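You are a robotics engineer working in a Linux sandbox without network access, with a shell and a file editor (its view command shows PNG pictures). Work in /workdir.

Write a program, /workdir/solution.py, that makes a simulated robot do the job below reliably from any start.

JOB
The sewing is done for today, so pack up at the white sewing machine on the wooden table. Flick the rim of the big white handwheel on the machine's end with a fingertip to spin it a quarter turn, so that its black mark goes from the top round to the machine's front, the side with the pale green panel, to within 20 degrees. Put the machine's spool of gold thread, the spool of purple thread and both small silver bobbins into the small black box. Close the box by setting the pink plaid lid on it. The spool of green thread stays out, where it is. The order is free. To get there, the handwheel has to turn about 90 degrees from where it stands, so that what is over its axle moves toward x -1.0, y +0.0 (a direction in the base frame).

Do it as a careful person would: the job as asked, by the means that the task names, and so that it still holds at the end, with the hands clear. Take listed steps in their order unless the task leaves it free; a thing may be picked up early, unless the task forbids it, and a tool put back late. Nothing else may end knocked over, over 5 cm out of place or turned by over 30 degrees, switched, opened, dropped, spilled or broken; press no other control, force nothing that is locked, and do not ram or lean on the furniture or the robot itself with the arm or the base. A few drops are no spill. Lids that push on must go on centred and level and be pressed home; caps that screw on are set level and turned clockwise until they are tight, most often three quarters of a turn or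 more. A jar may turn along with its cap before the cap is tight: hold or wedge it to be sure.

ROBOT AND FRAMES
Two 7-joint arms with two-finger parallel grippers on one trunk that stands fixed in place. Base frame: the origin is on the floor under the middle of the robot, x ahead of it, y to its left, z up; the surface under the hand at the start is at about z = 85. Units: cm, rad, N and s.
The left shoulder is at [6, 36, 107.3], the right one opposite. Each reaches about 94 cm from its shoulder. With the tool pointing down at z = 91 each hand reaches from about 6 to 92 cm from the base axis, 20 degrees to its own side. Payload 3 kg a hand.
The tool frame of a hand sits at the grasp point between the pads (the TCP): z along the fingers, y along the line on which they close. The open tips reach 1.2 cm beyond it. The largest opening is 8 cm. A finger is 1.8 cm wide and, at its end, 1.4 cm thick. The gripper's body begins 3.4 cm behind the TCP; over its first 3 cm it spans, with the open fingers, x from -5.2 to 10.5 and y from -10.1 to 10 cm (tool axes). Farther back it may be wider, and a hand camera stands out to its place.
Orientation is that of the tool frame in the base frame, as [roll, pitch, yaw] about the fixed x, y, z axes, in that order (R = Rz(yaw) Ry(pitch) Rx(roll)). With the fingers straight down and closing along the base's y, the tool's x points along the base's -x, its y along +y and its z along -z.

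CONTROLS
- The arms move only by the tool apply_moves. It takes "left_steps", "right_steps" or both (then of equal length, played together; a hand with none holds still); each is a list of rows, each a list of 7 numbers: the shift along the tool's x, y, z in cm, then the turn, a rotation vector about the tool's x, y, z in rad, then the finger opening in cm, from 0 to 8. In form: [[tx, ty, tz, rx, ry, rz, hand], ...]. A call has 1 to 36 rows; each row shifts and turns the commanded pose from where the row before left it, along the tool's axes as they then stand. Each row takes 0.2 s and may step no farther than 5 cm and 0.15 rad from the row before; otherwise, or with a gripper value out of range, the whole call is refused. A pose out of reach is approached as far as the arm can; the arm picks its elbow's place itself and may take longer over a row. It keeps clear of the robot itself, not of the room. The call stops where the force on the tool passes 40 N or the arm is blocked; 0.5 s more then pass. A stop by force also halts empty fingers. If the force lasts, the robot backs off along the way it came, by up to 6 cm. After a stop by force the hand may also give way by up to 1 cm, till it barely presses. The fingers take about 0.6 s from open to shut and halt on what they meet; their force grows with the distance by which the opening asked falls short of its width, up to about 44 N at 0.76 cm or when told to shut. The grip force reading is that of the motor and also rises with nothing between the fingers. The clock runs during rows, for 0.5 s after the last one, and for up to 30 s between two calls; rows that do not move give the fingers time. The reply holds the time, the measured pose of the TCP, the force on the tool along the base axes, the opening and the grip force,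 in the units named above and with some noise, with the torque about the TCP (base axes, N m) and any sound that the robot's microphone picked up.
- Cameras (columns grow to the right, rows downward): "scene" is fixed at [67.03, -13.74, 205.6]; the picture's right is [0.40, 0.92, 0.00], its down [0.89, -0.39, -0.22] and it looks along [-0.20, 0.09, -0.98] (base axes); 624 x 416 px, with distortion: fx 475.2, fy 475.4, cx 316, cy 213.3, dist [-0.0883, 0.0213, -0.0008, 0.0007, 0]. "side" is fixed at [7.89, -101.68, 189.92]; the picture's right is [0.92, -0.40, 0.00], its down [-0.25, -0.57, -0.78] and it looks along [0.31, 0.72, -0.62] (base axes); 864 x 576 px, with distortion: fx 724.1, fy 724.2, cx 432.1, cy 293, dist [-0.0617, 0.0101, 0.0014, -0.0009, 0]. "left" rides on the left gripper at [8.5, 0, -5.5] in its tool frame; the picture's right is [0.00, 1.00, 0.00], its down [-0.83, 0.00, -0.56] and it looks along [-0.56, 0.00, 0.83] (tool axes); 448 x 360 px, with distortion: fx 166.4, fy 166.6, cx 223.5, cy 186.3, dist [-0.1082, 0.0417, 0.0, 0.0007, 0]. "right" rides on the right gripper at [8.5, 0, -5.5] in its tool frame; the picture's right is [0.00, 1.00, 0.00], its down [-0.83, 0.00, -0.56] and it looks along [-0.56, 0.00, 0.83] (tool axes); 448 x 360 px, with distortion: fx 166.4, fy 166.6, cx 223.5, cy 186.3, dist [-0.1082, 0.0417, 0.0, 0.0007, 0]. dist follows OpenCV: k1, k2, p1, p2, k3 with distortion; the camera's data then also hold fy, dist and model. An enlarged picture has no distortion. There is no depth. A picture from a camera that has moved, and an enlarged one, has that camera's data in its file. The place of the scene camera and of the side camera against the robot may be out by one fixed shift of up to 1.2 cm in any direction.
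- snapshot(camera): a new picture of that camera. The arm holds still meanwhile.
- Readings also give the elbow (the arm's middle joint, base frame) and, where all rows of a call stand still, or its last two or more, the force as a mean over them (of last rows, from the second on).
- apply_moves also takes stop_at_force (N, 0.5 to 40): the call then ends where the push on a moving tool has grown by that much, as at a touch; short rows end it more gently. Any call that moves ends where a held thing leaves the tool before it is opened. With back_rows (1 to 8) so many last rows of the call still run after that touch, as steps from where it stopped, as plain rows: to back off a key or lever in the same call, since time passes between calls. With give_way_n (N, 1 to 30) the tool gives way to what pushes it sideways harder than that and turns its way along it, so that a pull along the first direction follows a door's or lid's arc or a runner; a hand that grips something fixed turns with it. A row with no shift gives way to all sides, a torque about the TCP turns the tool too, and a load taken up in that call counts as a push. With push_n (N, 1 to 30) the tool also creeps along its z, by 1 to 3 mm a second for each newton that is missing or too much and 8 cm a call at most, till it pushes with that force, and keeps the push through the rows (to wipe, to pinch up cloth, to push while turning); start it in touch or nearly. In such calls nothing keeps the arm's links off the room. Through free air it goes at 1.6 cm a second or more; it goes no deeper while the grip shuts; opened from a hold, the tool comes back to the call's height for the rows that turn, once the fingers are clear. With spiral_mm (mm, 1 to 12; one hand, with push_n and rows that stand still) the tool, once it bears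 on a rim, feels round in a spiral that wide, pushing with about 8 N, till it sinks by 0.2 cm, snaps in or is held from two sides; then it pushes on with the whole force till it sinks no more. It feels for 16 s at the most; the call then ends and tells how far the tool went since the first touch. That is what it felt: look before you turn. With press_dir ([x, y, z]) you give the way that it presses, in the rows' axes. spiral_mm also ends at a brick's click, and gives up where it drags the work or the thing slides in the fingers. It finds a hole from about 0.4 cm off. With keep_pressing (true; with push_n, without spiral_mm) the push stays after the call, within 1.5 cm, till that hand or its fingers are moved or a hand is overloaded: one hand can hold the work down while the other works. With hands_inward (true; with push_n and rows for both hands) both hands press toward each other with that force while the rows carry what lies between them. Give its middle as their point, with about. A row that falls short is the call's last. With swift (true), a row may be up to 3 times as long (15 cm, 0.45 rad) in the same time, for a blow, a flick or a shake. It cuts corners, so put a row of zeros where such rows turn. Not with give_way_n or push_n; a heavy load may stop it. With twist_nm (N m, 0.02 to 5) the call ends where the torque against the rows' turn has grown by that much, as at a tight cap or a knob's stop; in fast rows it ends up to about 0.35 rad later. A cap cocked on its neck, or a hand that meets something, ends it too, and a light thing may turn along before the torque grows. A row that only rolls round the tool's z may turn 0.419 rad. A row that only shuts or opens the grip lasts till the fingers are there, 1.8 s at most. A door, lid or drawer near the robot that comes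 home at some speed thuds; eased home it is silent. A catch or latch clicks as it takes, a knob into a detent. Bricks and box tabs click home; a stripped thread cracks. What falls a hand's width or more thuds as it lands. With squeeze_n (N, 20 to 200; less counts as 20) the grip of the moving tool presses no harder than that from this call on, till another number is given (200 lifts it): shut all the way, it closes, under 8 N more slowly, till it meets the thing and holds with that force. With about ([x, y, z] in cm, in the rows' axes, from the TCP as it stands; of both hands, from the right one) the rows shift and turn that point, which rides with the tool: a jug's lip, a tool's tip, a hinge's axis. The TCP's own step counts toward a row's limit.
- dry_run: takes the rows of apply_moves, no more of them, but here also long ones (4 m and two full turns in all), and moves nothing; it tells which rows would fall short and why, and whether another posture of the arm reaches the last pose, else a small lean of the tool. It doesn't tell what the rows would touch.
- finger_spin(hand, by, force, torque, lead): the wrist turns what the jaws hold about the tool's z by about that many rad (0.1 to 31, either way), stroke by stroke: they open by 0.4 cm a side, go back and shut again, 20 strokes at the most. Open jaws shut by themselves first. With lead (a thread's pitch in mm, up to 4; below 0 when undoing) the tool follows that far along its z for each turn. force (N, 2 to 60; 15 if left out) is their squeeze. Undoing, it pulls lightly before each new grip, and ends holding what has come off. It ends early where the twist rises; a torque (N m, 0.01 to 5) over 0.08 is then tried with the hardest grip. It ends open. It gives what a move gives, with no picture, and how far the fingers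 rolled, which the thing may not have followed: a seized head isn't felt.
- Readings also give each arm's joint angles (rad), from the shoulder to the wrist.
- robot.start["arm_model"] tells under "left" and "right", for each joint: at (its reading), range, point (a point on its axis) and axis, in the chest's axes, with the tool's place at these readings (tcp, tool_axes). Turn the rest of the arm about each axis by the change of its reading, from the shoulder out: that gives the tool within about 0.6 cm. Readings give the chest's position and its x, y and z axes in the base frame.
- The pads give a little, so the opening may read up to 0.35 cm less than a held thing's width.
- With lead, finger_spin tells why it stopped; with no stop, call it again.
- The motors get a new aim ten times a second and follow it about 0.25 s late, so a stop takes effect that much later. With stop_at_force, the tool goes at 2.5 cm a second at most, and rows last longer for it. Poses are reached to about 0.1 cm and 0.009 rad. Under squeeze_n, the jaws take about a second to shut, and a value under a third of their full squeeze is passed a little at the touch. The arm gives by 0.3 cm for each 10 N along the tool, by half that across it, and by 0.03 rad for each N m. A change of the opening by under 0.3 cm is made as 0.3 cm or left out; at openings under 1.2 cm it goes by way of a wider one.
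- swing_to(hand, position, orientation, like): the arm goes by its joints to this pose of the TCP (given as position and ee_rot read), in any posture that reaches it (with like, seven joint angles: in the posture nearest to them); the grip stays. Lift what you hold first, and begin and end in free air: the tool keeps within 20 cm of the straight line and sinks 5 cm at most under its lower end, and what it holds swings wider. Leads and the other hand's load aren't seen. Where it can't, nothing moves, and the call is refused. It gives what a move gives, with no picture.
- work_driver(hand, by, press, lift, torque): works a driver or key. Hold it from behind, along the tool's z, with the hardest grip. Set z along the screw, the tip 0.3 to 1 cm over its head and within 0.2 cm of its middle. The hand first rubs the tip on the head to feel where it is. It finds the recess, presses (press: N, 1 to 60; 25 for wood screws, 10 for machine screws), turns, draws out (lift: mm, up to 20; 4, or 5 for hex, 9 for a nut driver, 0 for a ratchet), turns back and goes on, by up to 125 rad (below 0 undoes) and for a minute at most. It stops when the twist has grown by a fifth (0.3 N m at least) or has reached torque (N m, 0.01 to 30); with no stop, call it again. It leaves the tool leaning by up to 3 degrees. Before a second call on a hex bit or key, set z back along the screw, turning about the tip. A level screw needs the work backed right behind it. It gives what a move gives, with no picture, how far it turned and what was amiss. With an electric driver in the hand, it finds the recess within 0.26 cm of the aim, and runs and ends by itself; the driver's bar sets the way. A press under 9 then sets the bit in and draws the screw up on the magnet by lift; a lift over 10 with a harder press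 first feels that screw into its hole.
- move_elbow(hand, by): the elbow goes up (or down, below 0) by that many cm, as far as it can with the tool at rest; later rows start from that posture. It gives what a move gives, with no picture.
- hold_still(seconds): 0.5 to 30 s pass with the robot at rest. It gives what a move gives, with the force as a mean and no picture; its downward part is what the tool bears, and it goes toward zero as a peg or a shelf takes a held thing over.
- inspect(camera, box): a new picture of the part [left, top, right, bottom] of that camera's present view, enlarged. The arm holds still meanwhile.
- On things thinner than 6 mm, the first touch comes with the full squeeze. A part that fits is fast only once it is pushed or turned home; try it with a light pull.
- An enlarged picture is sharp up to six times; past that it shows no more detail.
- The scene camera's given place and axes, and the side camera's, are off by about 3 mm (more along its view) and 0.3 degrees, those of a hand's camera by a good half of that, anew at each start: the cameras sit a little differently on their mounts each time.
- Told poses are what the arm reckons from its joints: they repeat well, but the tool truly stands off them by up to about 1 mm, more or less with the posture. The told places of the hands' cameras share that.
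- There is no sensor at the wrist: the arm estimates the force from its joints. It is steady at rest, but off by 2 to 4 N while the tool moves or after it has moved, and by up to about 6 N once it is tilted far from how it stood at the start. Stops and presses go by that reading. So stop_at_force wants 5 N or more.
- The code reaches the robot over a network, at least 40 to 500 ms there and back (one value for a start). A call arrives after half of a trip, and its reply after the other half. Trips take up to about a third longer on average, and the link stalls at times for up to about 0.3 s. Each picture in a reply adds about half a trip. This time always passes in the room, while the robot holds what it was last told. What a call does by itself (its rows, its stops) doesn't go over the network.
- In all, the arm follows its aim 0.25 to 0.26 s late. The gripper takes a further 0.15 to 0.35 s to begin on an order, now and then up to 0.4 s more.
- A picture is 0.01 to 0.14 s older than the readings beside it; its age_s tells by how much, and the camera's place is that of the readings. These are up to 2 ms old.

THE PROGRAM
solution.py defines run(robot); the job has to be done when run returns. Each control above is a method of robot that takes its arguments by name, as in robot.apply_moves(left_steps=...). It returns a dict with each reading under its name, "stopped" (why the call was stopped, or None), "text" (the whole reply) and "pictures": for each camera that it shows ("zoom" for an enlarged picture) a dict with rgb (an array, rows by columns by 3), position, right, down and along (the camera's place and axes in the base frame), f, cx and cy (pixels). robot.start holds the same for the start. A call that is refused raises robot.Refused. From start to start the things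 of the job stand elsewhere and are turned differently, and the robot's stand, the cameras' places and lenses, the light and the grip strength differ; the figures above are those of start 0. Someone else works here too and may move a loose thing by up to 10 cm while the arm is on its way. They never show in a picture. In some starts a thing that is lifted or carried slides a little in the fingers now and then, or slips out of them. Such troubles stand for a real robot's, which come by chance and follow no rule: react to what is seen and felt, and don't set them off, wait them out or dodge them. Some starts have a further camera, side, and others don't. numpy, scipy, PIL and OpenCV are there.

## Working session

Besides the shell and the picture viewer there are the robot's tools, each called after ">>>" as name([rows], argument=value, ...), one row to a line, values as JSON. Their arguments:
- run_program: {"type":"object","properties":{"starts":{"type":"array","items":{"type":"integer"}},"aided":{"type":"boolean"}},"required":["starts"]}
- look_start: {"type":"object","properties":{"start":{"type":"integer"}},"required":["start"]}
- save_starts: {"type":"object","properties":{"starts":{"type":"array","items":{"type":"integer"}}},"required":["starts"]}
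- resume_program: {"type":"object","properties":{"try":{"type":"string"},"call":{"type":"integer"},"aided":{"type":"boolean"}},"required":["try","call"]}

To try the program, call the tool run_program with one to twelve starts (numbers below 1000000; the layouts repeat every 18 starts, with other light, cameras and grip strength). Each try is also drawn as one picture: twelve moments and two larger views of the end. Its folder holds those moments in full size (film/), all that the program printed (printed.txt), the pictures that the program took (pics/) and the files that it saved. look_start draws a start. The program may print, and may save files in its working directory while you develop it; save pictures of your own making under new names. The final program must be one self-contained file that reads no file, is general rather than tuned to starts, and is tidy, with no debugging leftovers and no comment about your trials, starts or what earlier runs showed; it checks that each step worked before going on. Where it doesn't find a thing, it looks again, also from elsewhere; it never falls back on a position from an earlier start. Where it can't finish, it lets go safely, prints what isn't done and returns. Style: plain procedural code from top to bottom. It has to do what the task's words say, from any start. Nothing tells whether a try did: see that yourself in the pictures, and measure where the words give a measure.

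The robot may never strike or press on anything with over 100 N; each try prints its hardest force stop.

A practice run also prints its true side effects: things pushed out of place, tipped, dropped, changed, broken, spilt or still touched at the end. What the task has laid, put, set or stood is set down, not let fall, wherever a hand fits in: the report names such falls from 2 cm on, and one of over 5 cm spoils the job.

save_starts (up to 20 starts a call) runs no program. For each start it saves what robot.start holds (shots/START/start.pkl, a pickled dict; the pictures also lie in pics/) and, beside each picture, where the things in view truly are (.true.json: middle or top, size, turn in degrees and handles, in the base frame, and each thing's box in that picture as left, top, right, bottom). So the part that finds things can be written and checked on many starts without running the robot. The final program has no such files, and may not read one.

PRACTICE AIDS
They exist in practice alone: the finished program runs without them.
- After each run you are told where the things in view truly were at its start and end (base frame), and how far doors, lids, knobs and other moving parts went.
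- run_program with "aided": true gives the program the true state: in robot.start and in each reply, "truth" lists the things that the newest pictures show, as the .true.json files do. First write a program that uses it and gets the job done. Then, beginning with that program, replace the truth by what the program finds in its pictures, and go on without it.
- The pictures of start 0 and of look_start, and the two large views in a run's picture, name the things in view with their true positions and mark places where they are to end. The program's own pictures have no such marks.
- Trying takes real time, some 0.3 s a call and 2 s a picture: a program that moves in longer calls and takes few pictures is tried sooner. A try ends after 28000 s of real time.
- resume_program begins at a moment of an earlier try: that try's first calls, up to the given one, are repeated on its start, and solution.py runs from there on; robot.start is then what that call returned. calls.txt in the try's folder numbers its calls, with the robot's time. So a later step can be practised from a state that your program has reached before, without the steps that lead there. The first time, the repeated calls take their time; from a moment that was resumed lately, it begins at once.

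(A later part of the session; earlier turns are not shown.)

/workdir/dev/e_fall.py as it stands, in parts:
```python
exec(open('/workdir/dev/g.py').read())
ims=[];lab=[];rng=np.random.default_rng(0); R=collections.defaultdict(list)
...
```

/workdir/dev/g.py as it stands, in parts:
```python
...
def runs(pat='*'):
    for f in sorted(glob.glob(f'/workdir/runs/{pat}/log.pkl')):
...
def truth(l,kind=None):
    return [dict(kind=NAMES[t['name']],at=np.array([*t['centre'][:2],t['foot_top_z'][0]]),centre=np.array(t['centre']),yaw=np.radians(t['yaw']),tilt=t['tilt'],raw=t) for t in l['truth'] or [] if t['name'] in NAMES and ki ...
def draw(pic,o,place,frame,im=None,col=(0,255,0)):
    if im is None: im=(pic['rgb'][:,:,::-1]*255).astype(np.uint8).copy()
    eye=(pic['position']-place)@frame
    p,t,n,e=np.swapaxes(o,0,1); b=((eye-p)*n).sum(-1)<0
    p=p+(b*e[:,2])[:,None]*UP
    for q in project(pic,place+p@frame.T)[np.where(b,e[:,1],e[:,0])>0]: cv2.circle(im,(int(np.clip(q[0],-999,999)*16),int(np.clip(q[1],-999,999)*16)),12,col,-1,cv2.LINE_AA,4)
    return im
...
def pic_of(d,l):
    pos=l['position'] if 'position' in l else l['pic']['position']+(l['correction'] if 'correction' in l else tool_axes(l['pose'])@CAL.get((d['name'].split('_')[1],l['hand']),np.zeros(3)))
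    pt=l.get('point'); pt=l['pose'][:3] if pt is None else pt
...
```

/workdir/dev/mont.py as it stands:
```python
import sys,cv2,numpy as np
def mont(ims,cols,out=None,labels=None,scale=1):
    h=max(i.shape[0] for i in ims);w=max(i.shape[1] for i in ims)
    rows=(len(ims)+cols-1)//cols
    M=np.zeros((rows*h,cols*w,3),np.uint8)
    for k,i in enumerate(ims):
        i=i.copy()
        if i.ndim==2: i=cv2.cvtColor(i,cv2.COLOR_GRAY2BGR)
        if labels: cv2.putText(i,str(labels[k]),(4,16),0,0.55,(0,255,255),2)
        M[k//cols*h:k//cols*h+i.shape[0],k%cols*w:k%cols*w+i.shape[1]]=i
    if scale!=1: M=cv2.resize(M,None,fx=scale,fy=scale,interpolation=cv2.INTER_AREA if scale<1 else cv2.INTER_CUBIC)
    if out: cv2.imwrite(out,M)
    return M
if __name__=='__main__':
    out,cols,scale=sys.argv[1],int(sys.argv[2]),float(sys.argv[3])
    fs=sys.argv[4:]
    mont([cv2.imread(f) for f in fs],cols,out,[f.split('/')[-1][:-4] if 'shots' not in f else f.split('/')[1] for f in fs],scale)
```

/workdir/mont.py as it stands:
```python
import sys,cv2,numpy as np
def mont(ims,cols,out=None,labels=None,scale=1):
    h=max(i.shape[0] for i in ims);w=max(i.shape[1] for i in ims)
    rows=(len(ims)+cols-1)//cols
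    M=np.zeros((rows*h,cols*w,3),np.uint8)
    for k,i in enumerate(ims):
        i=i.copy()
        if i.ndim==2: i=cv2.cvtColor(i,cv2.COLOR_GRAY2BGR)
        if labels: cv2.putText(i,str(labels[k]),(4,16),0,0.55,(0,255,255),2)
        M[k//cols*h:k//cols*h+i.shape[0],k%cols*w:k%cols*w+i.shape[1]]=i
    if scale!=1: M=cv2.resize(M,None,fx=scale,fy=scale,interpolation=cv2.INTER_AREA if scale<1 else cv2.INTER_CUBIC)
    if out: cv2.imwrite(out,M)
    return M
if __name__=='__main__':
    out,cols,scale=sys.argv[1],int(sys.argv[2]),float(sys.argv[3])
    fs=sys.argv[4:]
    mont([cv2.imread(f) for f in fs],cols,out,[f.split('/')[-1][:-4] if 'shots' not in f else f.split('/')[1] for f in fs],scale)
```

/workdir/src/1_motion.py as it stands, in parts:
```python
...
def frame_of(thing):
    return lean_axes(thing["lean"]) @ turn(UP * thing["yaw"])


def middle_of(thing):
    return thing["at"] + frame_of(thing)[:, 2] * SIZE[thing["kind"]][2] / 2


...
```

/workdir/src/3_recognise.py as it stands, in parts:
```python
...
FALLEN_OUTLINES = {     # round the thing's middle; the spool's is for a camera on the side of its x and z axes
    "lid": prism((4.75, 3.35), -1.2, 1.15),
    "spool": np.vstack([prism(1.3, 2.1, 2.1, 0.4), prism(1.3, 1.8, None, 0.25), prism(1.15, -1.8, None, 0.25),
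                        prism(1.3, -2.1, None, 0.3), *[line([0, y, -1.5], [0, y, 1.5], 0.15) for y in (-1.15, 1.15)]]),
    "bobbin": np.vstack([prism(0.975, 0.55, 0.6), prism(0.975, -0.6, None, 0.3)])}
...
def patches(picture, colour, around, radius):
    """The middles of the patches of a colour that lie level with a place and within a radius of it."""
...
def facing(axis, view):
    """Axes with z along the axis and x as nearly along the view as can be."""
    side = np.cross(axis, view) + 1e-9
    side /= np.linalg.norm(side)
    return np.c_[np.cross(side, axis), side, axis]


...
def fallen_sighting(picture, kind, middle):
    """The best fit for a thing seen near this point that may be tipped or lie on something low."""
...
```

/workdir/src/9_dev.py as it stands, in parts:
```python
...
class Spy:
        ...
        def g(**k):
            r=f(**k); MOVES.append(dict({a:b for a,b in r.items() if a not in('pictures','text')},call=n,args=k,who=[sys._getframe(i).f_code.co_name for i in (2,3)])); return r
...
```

```bash
cd /workdir && cat logsheet.py dev/g.py; for s in 36 39 43; do echo == $s; cat runs/025_start$s/printed.txt | cut -c1-170 | head -90; done
```

```text
import pickle,sys,glob,cv2
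from mont import mont
run=sys.argv[1]; L=pickle.load(open(glob.glob(f'runs/{run}*/log.pkl')[0],'rb'))['log']
sel=[int(a) for a in sys.argv[2:]] or range(len(L))
mont([L[i]['pic']['rgb'][:,:,::-1].copy() for i in sel],4,'v/a.png',['%d %s'%(i,L[i]['tag']) for i in sel])
# harness on the current src
import pickle,glob,sys,time,os,collections
import numpy as np
np.set_printoptions(suppress=True,precision=2,linewidth=200)
G=globals()
for f in sorted(glob.glob('/workdir/src/[1-8]_*.py')): exec(compile(''.join(l if '#DEV' not in l else '\n' for l in open(f)),f,'exec'),G)
NAMES={'black pin box':'box','plaid box lid':'lid','bobbin':'bobbin','gold topstitching thread':'gold','thread spool':'purple'}
def shape_of(k): return 'spool' if k in('gold','purple','green') else k
def gains(d):
    for h in HANDS:
        if 'gains' not in d['lens'][h]:
            g=np.median(cv2.imread(f"/workdir/runs/{d['name']}/pics/000_{h}.png")[-25:-3,150:-150,::-1],axis=(0,1)); d['lens'][h]['gains']=g.min()/g
        if os.environ.get('NOWB'): d['lens'][h]['gains']=np.ones(3)
def runs(pat='*'):
    for f in sorted(glob.glob(f'/workdir/runs/{pat}/log.pkl')):
        d=pickle.load(open(f,'rb')); d['name']=f.split('/')[-2]; gains(d); job['wheel']=np.array(d['wheel']); yield d
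def truth(l,kind=None):
    return [dict(kind=NAMES[t['name']],at=np.array([*t['centre'][:2],t['foot_top_z'][0]]),centre=np.array(t['centre']),yaw=np.radians(t['yaw']),tilt=t['tilt'],raw=t) for t in l['truth'] or [] if t['name'] in NAMES and kind in (None,NAMES[t['name']],shape_of(NAMES[t['name']]))]
def draw(pic,o,place,frame,im=None,col=(0,255,0)):
    if im is None: im=(pic['rgb'][:,:,::-1]*255).astype(np.uint8).copy()
    eye=(pic['position']-place)@frame
    p,t,n,e=np.swapaxes(o,0,1); b=((eye-p)*n).sum(-1)<0
    p=p+(b*e[:,2])[:,None]*UP
    for q in project(pic,place+p@frame.T)[np.where(b,e[:,1],e[:,0])>0]: cv2.circle(im,(int(np.clip(q[0],-999,999)*16),int(np.clip(q[1],-999,999)*16)),12,col,-1,cv2.LINE_AA,4)
    return im
sys.path.insert(0,'/workdir')
from mont import mont
CAL=pickle.load(open('/workdir/dev/cal.pkl','rb'))
def tool_pose(d,l):
    if 'position' in l: return l['pose']
    A=tool_axes(l['pose']); return np.r_[l['pic']['position']-A@d['lens'][l['hand']]['mount'],l['pose'][3:]]
def pic_of(d,l):
    pos=l['position'] if 'position' in l else l['pic']['position']+(l['correction'] if 'correction' in l else tool_axes(l['pose'])@CAL.get((d['name'].split('_')[1],l['hand']),np.zeros(3)))
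    pt=l.get('point'); pt=l['pose'][:3] if pt is None else pt
    return prepared(l['pic'],pos,max(3,(pt-pos)@(tool_axes(l['pose'])@d['lens'][l['hand']]['axes'][2] if 'axes' in d['lens'][l['hand']] else l['pic']['along'])),d['lens'][l['hand']]['gains'])
def replay(d,l):
    """make look/measured/grip_width answer from this log entry"""
    pic=pic_of(d,l); pose=tool_pose(d,l)
    G['look']=lambda *a: pic; G['measured']=lambda h: pose; G['grip_width']=lambda h: l['width']
    return pic,pose
== 36
   calib left [ 8.48  0.18 -5.61] 0.62
   calib right [ 8.5   0.21 -5.47] 0.64
   SEARCH t 17.3 #12 gold(82,10|0.31) box(36,-4|0.54) lid(42,11|0.48) purple(50,-41|0.69) green(45,-30|0.68) bobbin(66,31|0.52) bobbin(52,14|0.49)
   INJECT bobbin edge [57.8 -7.  89.4] now ([56.7, -7.0, 86.0], 90) #14
   gripped yaw 0.0 slant 0.42 l bobbin rel [-0.  -0.1  1.1] tilt 1 w 1.96 at [65.1 31.4 86.6] t 95.8 
   set aside l bobbin rel [-0.   0.   1.1] tilt 1 w 1.96 at [53.7 21.  86.6] t 104.5 
   SEARCH t 153.7 #33 gold(82,10|0.31) box(36,-4|0.56) lid(42,11|0.50) purple(50,-40|0.69) green(45,-30|0.66)
   SEARCH t 176.1 #41 gold(82,10|0.31) box(36,-4|0.55) lid(42,11|0.44) purple(50,-41|0.66) green(45,-30|0.66)
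   SEARCH t 201.7 #49 gold(82,10|0.31) box(36,-4|0.56) lid(42,11|0.50) green(45,-30|0.68) purple(50,-41|0.68)
   MOVE FAILED right 259.5 [-0.  0.  0.] [ 49.5 -40.3  93.1   0.    0.    0. ] elbow [11.0, -38.5, 139.52] ): the held thing left the tool; the commanded pose 
   lifted r spool rel [-0.1 -0.2 11.9] tilt 0 w 0.0 at [ 49.5 -40.3  99. ] t 260.6 
   take failed r spool rel [-0.1 -0.2 11.9] tilt 0 w 0.0 at [ 49.5 -40.3  99. ] t 260.6 
   seen spool lean [0. 0.] [ 81.7   9.9 114.5] -> [ 81.6  10.  114.5] score 0.26 err 0.10 t 285.7 #55
   gripped yaw -3.1 slant -0.55 l spool rel [-0.9  0.   1.2] tilt 0 w 2.56 at [ 81.6  10.  118.1] t 300.1 
   INJECT spool table [48.  -5.  92.1] now ([49.1, -5.3, 87.1], 0) #57
   SEARCH t 339.8 #66 box(36,-4|0.56) lid(42,11|0.49) purple(50,-41|0.68) gold(49,-5|0.66) green(45,-30|0.66)
   SEARCH t 449.6 #88 box(36,-3|0.56) lid(42,11|0.42) green(45,-30|0.65)
   SEARCH t 474.4 #96 box(36,-3|0.55) lid(42,11|0.48) green(45,-30|0.67)
   SEARCH t 500.4 #104 box(36,-3|0.56) lid(42,11|0.48) green(45,-30|0.65)
   MOVE FAILED left 537.5 [-0.  0. -0.] [42.1 11.  91.3 -1.   0.   0. ] elbow [10.7, 30.82, 139.19] : the held thing left the tool; the commanded pose i
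   lifted l lid rel [-0.1 -0.  12.8] tilt 0 w 6.67 at [42.1 10.9 99. ] t 538.6 
   held lid rel [-0.98  0.07 -0.63] tilt 0.16 score 0.17 err 12.32 t 539.7 #107
   take failed l lid rel [-0.1 -0.  12.8] tilt 0 w 6.67 at [42.1 10.9 99. ] t 539.7 
   SEARCH t 553.4 #116 box(36,-3|0.55) lid(42,11|0.45) green(45,-30|0.65)
   INJECT lid near [ 36.2 -10.5  89.6] now ([36.4, -10.6, 86.2], 0) #119
   held lid rel [ 1.34  0.13 -0.64] tilt 0.49 score 0.04 err 18.67 t 612.6 #121
   held lid rel [ 3.55  0.23 -0.6 ] tilt 0.68 score 0.40 err 18.54 t 616.6 #123
   wall score 0.23 box err 0.08 t 621.9 #124
   held lid rel [ 2.54 -0.36  0.34] tilt 0.15 score 0.55 err 12.36 t 624.1 #125
   held lid rel [ 3.52  0.11 -0.55] tilt 0.70 score 0.43 err 9.77 t 627.9 #126
   set aside l lid rel [5.4 1.7 2.4] tilt 0 w 0.0 at [ 40.  -14.9  88.5] t 631.2 stopped in row 5 (left hand): the force on the tool changed 
   seen lid lean [0. 0.] [ 40. -15.  85.] -> [ 36.5 -10.3  85. ] score 0.54 err 0.08 t 636.1 #128
   pressed l lid rel [0.1 0.  2.4] tilt 0 w 0.0 at [ 36.5 -10.4  88.6] t 644.7 stopped in row 8 (left hand): the force on the tool changed 
   MOVE FAILED left 646.6 [-2.3  1.3 -0.2] [ 40.9 -12.8  88.6  -0.8   0.    0. ] elbow [28.0, 28.79, 130.29] : the force on the tool passed its limit at 40 N (th
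   dragged l lid rel [ 1.1 -0.4  2.3] tilt 0 w 0.0 at [ 38.6 -11.5  88.4] t 646.6 stopped in row 6 (left hand): the force on the tool passed i
   seen lid lean [0. 0.] [ 40.9 -12.8  85. ] -> [ 37.5 -11.   85. ] score 0.54 err 0.05 t 652.1 #130
   pressed l lid rel [-0.   0.   2.3] tilt 0 w 0.0 at [ 37.5 -11.   88.4] t 660.9 stopped in row 8 (left hand): the force on the tool changed 
   MOVE FAILED left 662.4 [-3.8 -0.  -0. ] [ 42.5 -11.   88.4   0.    0.    0. ] elbow [25.69, 27.51, 131.9] : the force on the tool passed its limit at 40 N (th
   dragged l lid rel [ 0.8 -0.1  2.3] tilt 0 w 0.13 at [ 38.7 -11.1  88.4] t 662.4 stopped in row 5 (left hand): the force on the tool passed i
   seen lid lean [0. 0.] [ 42.5 -11.   85. ] -> [ 37.9 -11.2  85. ] score 0.54 err 0.02 t 666.3 #132
   pressed l lid rel [-0.  -0.   2.4] tilt 0 w 0.0 at [ 37.9 -11.2  88.6] t 674.7 stopped in row 8 (left hand): the force on the tool changed 
   MOVE FAILED left 676.0 [-4.1 -0.  -0. ] [ 42.9 -11.2  88.6   0.    0.    0. ] elbow [25.51, 27.3, 131.99] : the force on the tool passed its limit at 40 N (th
   dragged l lid rel [0.7 0.  2.3] tilt 0 w 0.0 at [ 38.8 -11.2  88.5] t 676.0 stopped in row 4 (left hand): the force on the tool passed i
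   seen lid lean [0. 0.] [ 42.9 -11.2  85. ] -> [ 38.1 -11.2  85. ] score 0.53 err 0.04 t 680.1 #134
   pressed l lid rel [-0.   0.1  2.3] tilt 0 w 0.0 at [ 38.1 -11.2  88.4] t 689.0 stopped in row 8 (left hand): the force on the tool changed 
   MOVE FAILED left 690.7 [-3.3 -0.1 -0. ] [ 43.1 -11.2  88.4   0.    0.    0. ] elbow [25.91, 27.1, 131.6] : the force on the tool passed its limit at 40 N (th
   dragged l lid rel [ 1.  -0.   2.3] tilt 0 w 0.0 at [ 39.8 -11.3  88.4] t 690.7 stopped in row 6 (left hand): the force on the tool passed i
   seen lid lean [0. 0.] [ 43.1 -11.2  85. ] -> [ 38.7 -11.4  85. ] score 0.54 err 0.06 t 694.5 #136
   pressed l lid rel [-0.   0.   2.3] tilt 0 w 0.0 at [ 38.7 -11.3  88.4] t 702.7 stopped in row 8 (left hand): the force on the tool changed 
   MOVE FAILED left 704.8 [-2.5 -0.   0. ] [ 43.7 -11.4  88.4   0.    0.    0. ] elbow [26.2, 27.01, 131.29] : the force on the tool passed its limit at 40 N (th
   dragged l lid rel [ 1.8 -0.1  2.4] tilt 0 w 0.02 at [ 41.3 -11.4  88.5] t 704.8 stopped in row 8 (left hand): the force on the tool passed i
   seen lid lean [0. 0.] [ 43.7 -11.4  85. ] -> [ 39.4 -11.6  85. ] score 0.53 err 0.09 t 709.3 #138
   pressed l lid rel [-0.   0.1  2.4] tilt 0 w 0.0 at [ 39.5 -11.6  88.6] t 718.0 stopped in row 8 (left hand): the force on the tool changed 
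   MOVE FAILED left 719.4 [-3.8  0.  -0.1] [ 44.4 -11.6  88.6   0.    0.    0. ] elbow [25.99, 26.8, 131.38] : the force on the tool passed its limit at 40 N (th
   dragged l lid rel [ 0.9 -0.1  2.4] tilt 0 w 0.0 at [ 40.6 -11.5  88.5] t 719.4 stopped in row 4 (left hand): the force on the tool passed i
Not done: both bobbins into the box; the lid onto the box.
t 726.5 [('s', 0.5, 1.2), ('s', -1.1, -1.3), ('b', 3.0, -1.6)]
== 39
   calib left [ 8.75  0.23 -5.64] 0.66
   calib right [ 8.65  0.03 -5.62] 0.66
   SEARCH t 19.2 #12 gold(71,5|0.37) box(36,-6|0.55) lid(25,8|0.49) green(35,-35|0.64) purple(27,-8|0.63) bobbin(52,2|0.59) bobbin(45,-2|0.50)
   elbow 4.4 -> 4.4 
   elbow 3.0 -> 2.9 
   elbow 2.4 -> 2.4 
   elbow 3.4 -> 3.4 
   INJECT bobbin edge [47.  -9.8 89.4] now ([44.5, -9.8, 85.6], 180) #14
   held bobbin rel [-0.09  0.01 -0.02] tilt 0.01 score 0.44 err 0.16 t 115.0 #19
   SEARCH t 145.9 #31 gold(71,5|0.37) box(36,-7|0.57) lid(25,8|0.47) green(35,-35|0.62) purple(27,-8|0.62) bobbin(44,-10|0.51)
   elbow 0.6 -> 4.0 
   elbow 4.9 -> 4.9 
   wall score 0.32 box err 0.08 t 215.4 #39
   INJECT spool table [36.5  6.5 92.1] now ([36.7, 5.9, 86.3], 90) #43
   gripped yaw -0.8 slant 0.30 l spool rel [ 0.4 -0.   1.6] tilt 0 w 2.49 at [ 71.5   5.1 118.3] t 299.5 
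   set aside l spool rel [0.5 0.  1.6] tilt 0 w 2.49 at [44.2  6.  88.8] t 309.9 
   elbow 4.4 -> 4.4 
   elbow 3.1 -> 3.2 
   SEARCH t 366.6 #63 box(36,-6|0.60) lid(25,8|0.54) green(35,-35|0.63) purple(37,6|0.00)
   elbow 3.2 -> 3.2 
   elbow 2.4 -> 2.4 
   elbow 3.9 -> 3.9 
   seen purple lean [-0.65  1.43] [36.8  5.6 85. ] -> [35.9  7.8 86.3] score 0.60 err 0.05 t 392.7 #63
   elbow 2.4 -> 2.5 
   elbow 3.0 -> 3.0 
   seen purple lean [ 0.65 -1.43] [35.9  7.8 86.3] -> [37.6  4.1 86.3] score 0.56 err 0.15 t 410.0 #64
   seen purple lean [ 0.67 -1.42] [37.6  4.1 86.3] -> [37.6  4.2 86.3] score 0.50 err 0.18 t 415.0 #65
   gripped yaw 2.0 slant 1.37 r spool rel [1.  0.1 0.4] tilt 90 w 2.46 at [36.3  6.9 86.5] t 422.4 
   set aside r spool rel [ 1.  -0.   0.4] tilt 130 w 2.46 at [36.   9.4 88.1] t 432.2 stopped in row 6 (right hand): the force on the tool changed
   seen purple lean [-0.79  1.36] [36.2  9.  85. ] -> [33.9 11.5 86.3] score 0.52 err 0.17 t 438.4 #66
   seen purple lean [-0.79  1.36] [33.9 11.5 86.3] -> [33.9 11.5 86.3] score 0.50 err 0.17 t 444.5 #67
   GONE spool [33.9 11.5 86.3] 449.4
   elbow 3.4 -> 3.4 
   SEARCH t 469.3 #78 box(36,-7|0.56) lid(25,8|0.51) green(35,-35|0.65) purple(35,9|0.00)
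   elbow 3.6 -> 3.6 
   elbow 2.5 -> 2.4 
   elbow 3.2 -> 3.2 
   seen purple lean [-0.78  1.36] [35.   9.3 85. ] -> [33.9 11.4 86.3] score 0.60 err 0.05 t 493.8 #78
   elbow 2.7 -> 2.7 
   elbow 2.9 -> 3.0 
   pressed r spool rel [ 0.  -0.1  2.6] tilt 90 w 0.0 at [35.   9.6 88.8] t 513.0 stopped in row 8 (right hand): the force on the tool changed
   MOVE FAILED right 514.9 [-0.7  0.1  0. ] [38.   9.5 88.8  0.   0.   0. ] elbow [24.29, -28.31, 133.19] ): the force on the tool passed its limit at 40 N (t
   dragged r spool rel [ 1.3 -0.4  2.5] tilt 90 w 0.0 at [37.3  9.6 88.8] t 514.9 stopped in row 6 (right hand): the force on the tool passed 
   seen purple lean [ 0.8  -1.35] [36.9 11.4 86.3] -> [37.   7.4 86.3] score 0.54 err 0.12 t 521.4 #79
   seen purple lean [ 0.8  -1.35] [37.   7.4 86.3] -> [37.1  7.6 86.3] score 0.57 err 0.20 t 533.4 #80
   seen purple lean [ 0.81 -1.35] [37.1  7.6 86.3] -> [37.1  7.6 86.3] score 0.56 err 0.21 t 539.8 #81
   GONE spool [37.1  7.6 86.3] 544.7
   elbow 3.7 -> 3.7 
   SEARCH t 565.6 #92 box(36,-7|0.58) lid(25,8|0.47) green(35,-35|0.63) purple(36,9|0.00)
   seen purple lean [-0.8   1.35] [36.  9. 85.] -> [34.9 11.1 86.3] score 0.60 err 0.09 t 581.5 #92
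   elbow 3.6 -> 3.6 
   elbow 3.3 -> 3.3 
   seen purple lean [-0.8   1.35] [34.9 11.1 86.3] -> [35.  11.  86.3] score 0.61 err 0.04 t 600.2 #93
   seen purple lean [-0.8   1.35] [35.  11.  86.3] -> [34.9 11.  86.3] score 0.57 err 0.00 t 604.9 #94
   gripped yaw -1.0 slant 1.22 l spool rel [ 0.9 -0.1  0.7] tilt 90 w 2.46 at [36.5  8.3 86.6] t 612.0 
   INJECT spool edge [ 46.9 -16.5  92.1] now ([41.2, -10.6, 86.3], 90) #95
   SEARCH t 656.0 #104 box(36,-6|0.54) lid(25,8|0.55) green(35,-35|0.62) purple(42,-11|0.00)
   GONE spool [ 41.7 -10.8  85. ] 676.9
   SEARCH t 693.0 #114 box(36,-6|0.49) lid(25,8|0.50) green(35,-35|0.65) purple(41,-11|0.00)
   GONE spool [ 41.4 -10.8  85. ] 712.8
   SEARCH t 729.3 #124 box(36,-6|0.54) lid(25,8|0.47) green(35,-35|0.61) purple(41,-11|0.00)
   seen purple lean [1.27 0.93] [ 41.1 -11.   85. ] -> [43.  -9.3 86.3] score 0.43 err 0.09 t 745.4 #124
   pressed l spool rel [-0.1 -0.2  2.6] tilt 90 w 0.0 at [ 41.3 -10.6  88.8] t 767.7 stopped in row 8 (left hand): the force on the tool changed 
   dragged l spool rel [0.2 2.3 2.5] tilt 90 w 0.03 at [ 38.7 -14.8  88.8] t 770.5 
   seen purple lean [-1.2  -1.02] [ 40.5 -13.6  86.3] -> [ 38.5 -14.3  86.3] score 0.49 err 0.09 t 779.8 #126
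   pressed l spool rel [-0.   0.1  2.6] tilt 90 w 0.08 at [ 40.1 -13.   88.8] t 791.7 stopped in row 8 (left hand): the force on the tool changed 
   dragged l spool rel [0.3 1.2 2.5] tilt 90 w 0.11 at [ 37.6 -14.4  88.8] t 793.7 
   seen purple lean [-1.22 -0.99] [ 35.9 -15.8  86.3] -> [ 37.2 -15.4  86.3] score 0.52 err 0.04 t 801.4 #127
   seen purple lean [-1.21 -1.  ] [ 37.2 -15.4  86.3] -> [ 37.2 -15.4  86.3] score 0.55 err 0.03 t 806.2 #128
   gripped yaw -2.5 slant 0.87 l spool rel [0.9 0.  1.1] tilt 90 w 2.49 at [ 37.7 -15.   86.5] t 813.0 
   set aside l spool rel [ 0.9 -0.   1.2] tilt 16 w 2.49 at [ 32.1 -21.1  88.9] t 823.2 
   elbow -4.3 -> 1.0 
   elbow -4.9 -> -3.1 
   MOVE FAILED left 835.9 [-0.6 -6.6 -4. ] [ 3.680e+01  2.460e+01  1.352e+02 -5.000e-01 -1.000e-01 -1.000e-01] elbow [4.9, 49.89, 136.81] : the arm was blocked (forearm o
   SWING left [ 3.620e+01  1.800e+01  1.312e+02 -8.000e-01 -1.000e-01 -1.000e-01] False
   seen purple lean [0. 0.] [ 32.2 -21.   85. ] -> [ 33.1 -20.3  85. ] score 0.60 err 0.23 t 847.3 #129
   set aside r spool rel [ 0.2 -0.1  2. ] tilt 0 w 2.55 at [ 42.3 -15.   89.1] t 864.4 
   INJECT lid near [ 40.3 -13.9  89.6] now ([40.4, -13.9, 86.2], 0) #141
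   held lid rel [1.12 0.11 0.48] tilt 0.15 score 0.04 err 20.81 t 947.5 #143
   held lid rel [1.38 0.12 0.42] tilt 0.06 score 0.04 err 21.17 t 952.4 #145
   held lid rel [ 1.98 -0.64  0.79] tilt 0.70 score 0.43 err 20.86 t 956.1 #146
   held lid rel [-0.26  0.54  2.62] tilt 0.68 score 0.43 err 25.07 t 959.9 #147
   set aside r lid rel [22.7  5.6  1.1] tilt 0 w 0.0 at [35.7  9.  87.4] t 963.8 
   GONE lid [35.7  9.  85. ] 969.3
   elbow 3.9 -> 3.9 
   elbow 4.1 -> 4.1 
   elbow 4.0 -> 4.0 
   SEARCH t 993.9 #158 box(36,-6|0.48) lid(41,-14|0.45) green(35,-35|0.63)
   elbow 4.0 -> 4.0 
   elbow 4.8 -> 4.8 
== 43
   calib left [ 8.64  0.06 -5.87] 0.63
   calib right [ 8.55  0.01 -5.63] 0.66
   SEARCH t 17.7 #12 gold(86,15|0.38) box(40,-6|0.62) lid(39,12|0.52) purple(52,-34|0.69) green(50,-25|0.68) bobbin(55,13|0.59) bobbin(69,34|0.59)
   INJECT bobbin edge [62.  -9.1 89.4] now ([57.1, -9.0, 85.6], 180) #14
   gripped yaw 0.0 slant 0.42 l bobbin rel [-0.  -0.   1.2] tilt 0 w 1.92 at [69.  34.  86.6] t 101.6 
   set aside l bobbin rel [-0.   0.   1.2] tilt 1 w 1.92 at [58.3  9.  86.7] t 111.3 
   SEARCH t 162.6 #34 gold(86,15|0.38) box(40,-6|0.53) lid(39,12|0.56) purple(52,-34|0.69) green(50,-25|0.69) bobbin(57,-9|0.54)
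   INJECT bobbin board [68.  -8.9 91. ] now ([68.2, -9.0, 87.3], 177) #36
   SEARCH t 232.9 #46 gold(86,15|0.38) box(40,-6|0.60) lid(39,12|0.51) purple(52,-34|0.67) green(50,-25|0.67) bobbin(70,-9|0.54 ERR 2.0)
   seen bobbin lean [0. 0.] [70.2 -8.9 85. ] -> [68.  -9.  87.3] score 0.57 err 0.67 t 250.8 #46
   seen bobbin lean [0. 0.] [68.  -9.  87.3] -> [68.1 -9.  87.1] score 0.56 err 0.44 t 254.9 #47
   INJECT spool table [56.5 -4.1 92.1] now ([56.1, -3.9, 86.3], 90) #59
   seen spool lean [0. 0.] [ 86.2  14.8 114.5] -> [ 86.5  15.  114.5] score 0.33 err 0.06 t 391.1 #62
   seen spool lean [0. 0.] [ 86.5  15.  114.5] -> [ 86.6  15.  114.5] score 0.33 err 0.08 t 397.1 #63
   gripped yaw -3.1 slant -0.70 l spool rel [-1. -0.  1.] tilt 1 w 2.59 at [ 86.6  15.1 118. ] t 406.3 
   set aside l spool rel [-0.8 -0.   1.1] tilt 13 w 2.57 at [59.1  6.  88.6] t 415.5 stopped in row 5 (left hand): the force on the tool changed 
   SEARCH t 464.5 #79 box(40,-6|0.62) lid(39,12|0.53) green(50,-25|0.69) purple(56,-4|0.00)
   seen purple lean [-1.5   0.47] [56.4 -4.2 85. ] -> [54.1 -3.2 86.3] score 0.59 err 0.05 t 487.0 #79
   seen purple lean [ 1.5  -0.46] [54.1 -3.2 86.3] -> [58.1 -4.5 86.3] score 0.60 err 0.02 t 493.2 #80
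   seen purple lean [-1.5   0.46] [58.1 -4.5 86.3] -> [54.1 -3.3 86.3] score 0.62 err 0.04 t 497.7 #81
   gripped yaw -0.3 slant 1.02 r spool rel [ 1. -0.  1.] tilt 90 w 2.47 at [57.4 -4.3 86.6] t 504.8 
   set aside r spool rel [1.  0.  1.1] tilt 30 w 2.47 at [59.3 -3.1 88.8] t 514.7 stopped in row 6 (right hand): the force on the tool changed
   seen purple lean [0. 0.] [59. -3. 85.] -> [57.1 -2.4 85. ] score 0.64 err 0.02 t 520.4 #82
   INJECT spool edge [62.  -3.5 92.1] now ([41.2, 1.5, 86.3], 90) #85
   elbow 0.0 -> 7.8 
   SEARCH t 584.5 #95 box(40,-6|0.51) lid(39,12|0.55) green(50,-25|0.68) purple(41,1|0.00)
   elbow 3.1 -> 7.6 
   GONE spool [41.   0.9 85. ] 605.4
   TRAVEL FAILED left [ 34.  12. 126.   0.   0.   0.] True
   SWING left [41.   0.9 99.   1.   0.  -0. ] True
   SEARCH t 626.8 #105 box(40,-6|0.54) lid(39,12|0.51) green(50,-25|0.65) purple(41,1|0.00)
   GONE spool [41.1  1.2 85. ] 647.2
   SEARCH t 661.3 #115 box(40,-6|0.58) lid(39,12|0.51) green(50,-25|0.67) purple(41,1|0.00)
   seen purple lean [-0.27 -1.55] [41.   1.1 85. ] -> [40.9 -0.5 86.3] score 0.57 err 0.08 t 677.8 #115
   pressed l spool rel [-0.  -0.   2.5] tilt 90 w 0.02 at [41.3  1.5 88.7] t 693.0 stopped in row 8 (left hand): the force on the tool changed 
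   dragged l spool rel [3.3 0.2 1.8] tilt 90 w 0.02 at [46.2  1.5 88.2] t 695.9 
   GONE spool [45.9 -0.5 86.3] 702.3
   SEARCH t 715.5 #126 box(40,-6|0.51) lid(39,12|0.53) green(50,-25|0.67) purple(43,1|0.00)
   seen purple lean [-0.25 -1.55] [42.8  1.1 85. ] -> [42.7 -0.5 86.3] score 0.58 err 0.10 t 734.7 #126
   seen spool lean [-0.12 -0.83] [42.7 -0.5 86.3] -> [42.8 -0.2 86. ] score 0.43 err 1.12 t 744.0 #127
   seen purple lean [0.25 1.55] [42.8 -0.2 86. ] -> [43.4  3.6 86.3] score 0.55 err 0.17 t 755.2 #128
   GONE spool [43.4  3.6 86.3] 766.2
   SEARCH t 782.9 #139 box(40,-6|0.56) lid(39,12|0.50) green(50,-25|0.65) purple(43,1|0.00)
   seen purple lean [-0.24 -1.55] [42.9  1.4 85. ] -> [42.8 -0.4 86.3] score 0.60 err 0.11 t 800.8 #139
   pressed l spool rel [ 0.1 -0.   2.5] tilt 90 w 0.0 at [43.2  1.7 88.7] t 815.2 stopped in row 8 (left hand): the force on the tool changed 
   dragged l spool rel [ 2.1 -1.2  2.2] tilt 90 w 0.0 at [47.4  4.2 88.5] t 817.8 
   seen purple lean [-0.2  -1.56] [47.1  2.1 86.3] -> [45.1  0.9 86.3] score 0.65 err 0.01 t 825.0 #140
   GONE spool [45.1  0.9 86.3] 835.1
   SEARCH t 850.3 #151 box(40,-6|0.60) lid(39,12|0.51) green(50,-25|0.68) purple(45,3|0.00)
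   seen purple lean [0.23 1.55] [45.2  2.6 85. ] -> [45.6  5.  86.3] score 0.66 err 0.11 t 867.1 #151
   seen spool lean [-0.14 -0.81] [45.6  5.  86.3] -> [45.1  1.2 86. ] score 0.43 err 1.10 t 875.5 #152
   seen purple lean [0.2  1.56] [45.1  1.2 86. ] -> [45.7  5.  86.3] score 0.57 err 0.08 t 885.5 #153
   GONE spool [45.7  5.  86.3] 895.6
   SEARCH t 916.0 #165 box(40,-6|0.55) lid(39,12|0.54) green(50,-25|0.69) purple(45,2|0.00)
   seen purple lean [-0.19 -1.56] [45.2  2.5 85. ] -> [45.1  0.9 86.3] score 0.62 err 0.08 t 944.6 #165
   seen purple lean [-0.19 -1.56] [45.1  0.9 86.3] -> [45.1  0.9 86.3] score 0.64 err 0.02 t 957.1 #166
   seen purple lean [-0.2  -1.56] [45.1  0.9 86.3] -> [45.1  0.9 86.3] score 0.56 err 0.03 t 961.4 #167
   gripped yaw 1.4 slant 1.37 r spool rel [ 0.7 -0.   0.4] tilt 90 w 2.47 at [45.5  3.8 86.5] t 968.4 
   set aside r spool rel [ 0.8 -0.   0.4] tilt 130 w 2.47 at [51.2  6.5 88. ] t 977.3 
   seen purple lean [0.22 1.55] [51.  6. 85.] -> [51.5  9.  86.3] score 0.65 err 0.05 t 989.7 #168
   seen purple lean [0.21 1.56] [51.5  9.  86.3] -> [51.5  9.1 86.3] score 0.62 err 0.05 t 998.4 #169
   seen purple lean [0.21 1.56] [51.5  9.1 86.3] -> [51.5  9.1 86.3] score 0.58 err 0.02 t 1002.8 #170
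   gripped yaw -1.7 slant 1.02 l spool rel [ 0.9 -0.   1.1] tilt 90 w 2.47 at [51.   5.6 86.7] t 1010.1 
   set aside l spool rel [0.9 0.  1. ] tilt 30 w 2.47 at [50.9 -3.3 88.8] t 1019.4 
   seen purple lean [0. 0.] [51. -3. 85.] -> [51.2 -1.2 85. ] score 0.63 err 0.10 t 1025.1 #171
   MOVE FAILED right 1088.0 [ 1.8 19.5  0. ] [ 36.6 -12.  101.    2.6   0.    0. ] elbow [11.9, -28.01, 138.39] ): the held thing left the tool; the commanded pose 
   TRAVEL FAILED right [ 36.6 -12.  101.    2.6   0.    0. ] False
   INJECT lid near [ 36.6 -12.   89.6] now ([36.6, -11.9, 86.2], 0) #182
   held lid rel [ 1.37 -0.11 -0.59] tilt 0.17 score 0.04 err 18.43 t 1110.1 #184
   held lid rel [ 1.61 -0.11 -0.63] tilt 0.26 score 0.04 err 18.60 t 1114.3 #186
   held lid rel [ 0.24 -0.13 -0.52] tilt 0.24 score 0.04 err 18.71 t 1117.8 #187
   held lid rel [ 0.26 -0.13 -0.55] tilt 0.25 score 0.04 err 18.72 t 1120.2 #188
   held lid rel [ 0.35 -0.13 -0.53] tilt 0.21 score 0.04 err 18.70 t 1122.8 #189
   held lid rel [ 0.12 -0.16 -0.4 ] tilt 0.22 score 0.04 err 18.66 t 1122.8 #190
   SEARCH t 1143.2 #199 box(41,-5|0.54) lid(37,-12|0.59) green(50,-25|0.66)
   pressed l lid rel [0.3 0.  2.3] tilt 0 w 0.0 at [ 36.9 -11.9  88.6] t 1169.6 stopped in row 8 (left hand): the force on the tool changed 
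   dragged l lid rel [-0.   2.1  2.2] tilt 0 w 0.0 at [ 36.8 -14.9  88.2] t 1171.7 
   seen lid lean [0. 0.] [ 36.8 -14.9  85. ] -> [ 36.7 -12.8  85. ] score 0.62 err 0.05 t 1176.1 #199
   pressed l lid rel [-0.1  0.   2.4] tilt 0 w 0.0 at [ 36.7 -12.8  88.6] t 1187.0 stopped in row 8 (left hand): the force on the tool changed 
   dragged l lid rel [2.  0.8 2.3] tilt 0 w 0.0 at [ 38.2 -15.4  88.3] t 1189.1 
   seen lid lean [0. 0.] [ 38.2 -15.4  85. ] -> [ 37.3 -13.5  85. ] score 0.59 err 0.08 t 1193.7 #200
   pressed l lid rel [ 0.1 -0.1  2.4] tilt 0 w 0.0 at [ 37.4 -13.5  88.5] t 1204.8 stopped in row 8 (left hand): the force on the tool changed 
   dragged l lid rel [ 2.3 -0.6  2.2] tilt 0 w 0.0 at [ 41.6 -16.   88.2] t 1207.5 
   seen lid lean [0. 0.] [ 41.7 -16.   85. ] -> [ 39.6 -14.8  85. ] score 0.51 err 0.04 t 1218.8 #201
   pressed l lid rel [ 0.1 -0.1  2.4] tilt 0 w 0.0 at [ 39.7 -14.7  88.6] t 1232.7 stopped in row 8 (left hand): the force on the tool changed 
   dragged l lid rel [ 2.6 -0.2  2.3] tilt 0 w 0.0 at [ 44.6 -14.8  88.4] t 1235.3 
   seen lid lean [0. 0.] [ 44.6 -14.8  85. ] -> [ 42.  -14.9  85. ] score 0.49 err 0.04 t 1246.1 #202
   MOVE FAILED right 1277.8 [ 0.1  0.  -0. ] [40.4 -5.2 92.6 -0.4 -0.1 -0.1] elbow [13.38, -30.3, 138.58] ): the held thing left the tool; the commanded pose 
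   lid on: z 0.02 tilt 0.015 score 0.67 [-0.3 -0.1]
All done.
```

```bash
cd /workdir && python logsheet.py 025_start39 68 82 104 114 && cp v/a.png v/b.png && python logsheet.py 025_start43 95 105 127 129 && python -c "
import cv2,numpy as np
a,b=cv2.imread('v/b.png'),cv2.imread('v/a.png'); cv2.imwrite('v/a.png',np.vstack([a,b])); print(a.shape)"
```

```text
(358, 1792, 3)
```

View /workdir/v/a.png

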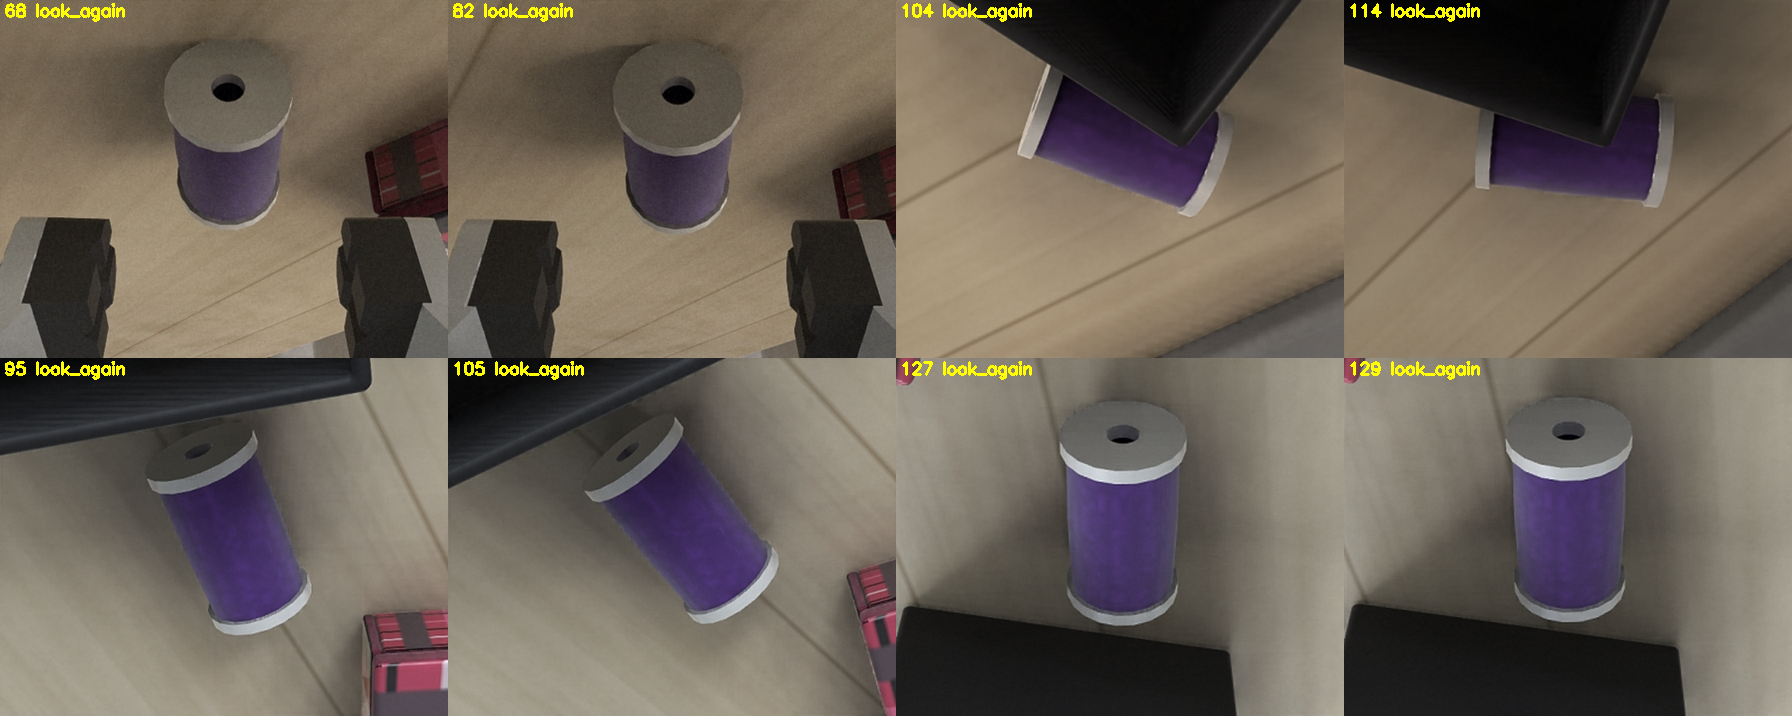

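```bash
cd /workdir && cat > dev/t7.py <<'E'
exec(open('/workdir/dev/g.py').read())
ims=[];labs=[]
for run,idx in (('025_start39',[68,82,104,114]),('025_start43',[95,105,127,129,141,152,154])):
  for d in runs(run):
    for i in idx:
        l=d['log'][i]; pic=pic_of(d,l); t=truth(l,'purple')[0]
        ps=patches(pic,'purple',t['centre'],2.6)
        if not ps: print(i,'no patch'); continue
        f=fallen_sighting(pic,'spool',ps[0])
        print(run,i,'patch off',(ps[0]-t['centre']),'fit',middle_of(f)-t['centre'],round(f['score'],2),f['lean'], 'dist',np.linalg.norm(pic['position']-t['centre']).round(1))
        view=pic['position']-middle_of(f); fr=frame_of(f); ax=fr[:,2]*np.sign(fr[:,2]@view)
        ims.append(draw(pic,FALLEN_OUTLINES['spool'],middle_of(f),facing(ax,view))); labs.append(str(i))
mont(ims,4,'/workdir/v/a.png',labs)
E
python dev/t7.py; cat dev/e_fall.py
```

```text
68 no patch
82 no patch
025_start39 104 patch off [ 0.41 -0.15  0.  ] fit [ 0.16 -0.02  0.  ] 0.4 [-1.22 -0.99] dist 20.1
025_start39 114 patch off [ 0.4  -0.14  0.  ] fit [-0.01 -0.08  0.  ] 0.4 [1.27 0.92] dist 20.2
025_start43 95 patch off [0.2  0.49 0.  ] fit [-0.04  0.44  1.16] 0.37 [0.24 0.58] dist 20.8
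025_start43 105 patch off [0.16 0.35 0.  ] fit [-0.19  0.61  1.16] 0.38 [0.37 0.51] dist 20.7
025_start43 127 patch off [-0.14 -0.83  0.  ] fit [ 0.02 -0.34  1.07] 0.4 [-0.11 -0.84] dist 21.1
025_start43 129 patch off [-0.12 -0.84  0.  ] fit [ 0.05 -0.29  1.07] 0.42 [-0.12 -0.83] dist 21.1
025_start43 141 patch off [-0.16 -0.88  0.  ] fit [-0.05 -0.25  1.08] 0.42 [-0.1  -0.82] dist 21.2
025_start43 152 patch off [-0.11 -0.81  0.  ] fit [-0.   -0.21  1.08] 0.42 [-0.13 -0.82] dist 21.1
025_start43 154 patch off [-0.08 -0.77  0.  ] fit [-0.04 -0.25  1.07] 0.43 [-0.12 -0.83] dist 21.2
exec(open('/workdir/dev/g.py').read())
ims=[];lab=[];rng=np.random.default_rng(0); R=collections.defaultdict(list)
for d in runs(sys.argv[1]):
    for i,l in enumerate(d['log']):
        if l['tag'] not in('close_look','look_again'): continue
        T=[t for t in truth(l) if np.linalg.norm(t['centre']-l['point'])<2.2 and t['centre'][2]<100 and not 85.3<t['at'][2]<85.5]
        if not T: continue
        t=T[0]; k=shape_of(t['kind']); tt=min(t['tilt'],180-t['tilt']); odd=tt>3 or t['at'][2]>85.3
        pic=pic_of(d,l)
        if pic['f']/np.linalg.norm(pic['position']-t['centre'])*(SIZE[k][0]/2+2.5)<120: continue
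        if sys.argv[2]!='all' and odd!=(sys.argv[2]=='odd'): continue
        t0=time.time()
        guess=np.r_[t['centre'][:2]+rng.uniform(-.5,.5,2),85]
        S=[s for s in close_sightings(pic,make_thing(k,guess,np.eye(3))) if s['score']>0.37]
        if not S: print('MISS',d['name'],i,k,tt); ims.append(pic['rgb'][:,:,::-1]*255); lab.append(d['name'][9:]+' %d'%i); continue
        s=S[0]; tilt=np.degrees(tilt_of(frame_of(s))); e=np.linalg.norm(middle_of(s)-t['centre'])
        R[k,odd].append([e,abs(tilt-tt),s['score'],time.time()-t0])
        if abs(tilt-tt)>10 or e>0.4 or s['thread'] not in (None,t['kind']):
            print('BAD',d['name'],i,k,s['thread'],'tilt %.0f/%.0f'%(tilt,tt),'err %.2f score %.2f'%(e,s['score']))
            ims.append(draw(pic,OUTLINES[k],s['at'],frame_of(s))); lab.append(d['name'][9:]+' %d'%i)
for k,v in R.items(): print(k,len(v),'median',np.median(v,0),'max',np.max(v,0),'min',np.min(v,0))
if ims: mont([i.astype(np.uint8) for i in ims[:12]],4,'v/a.png',lab)
```

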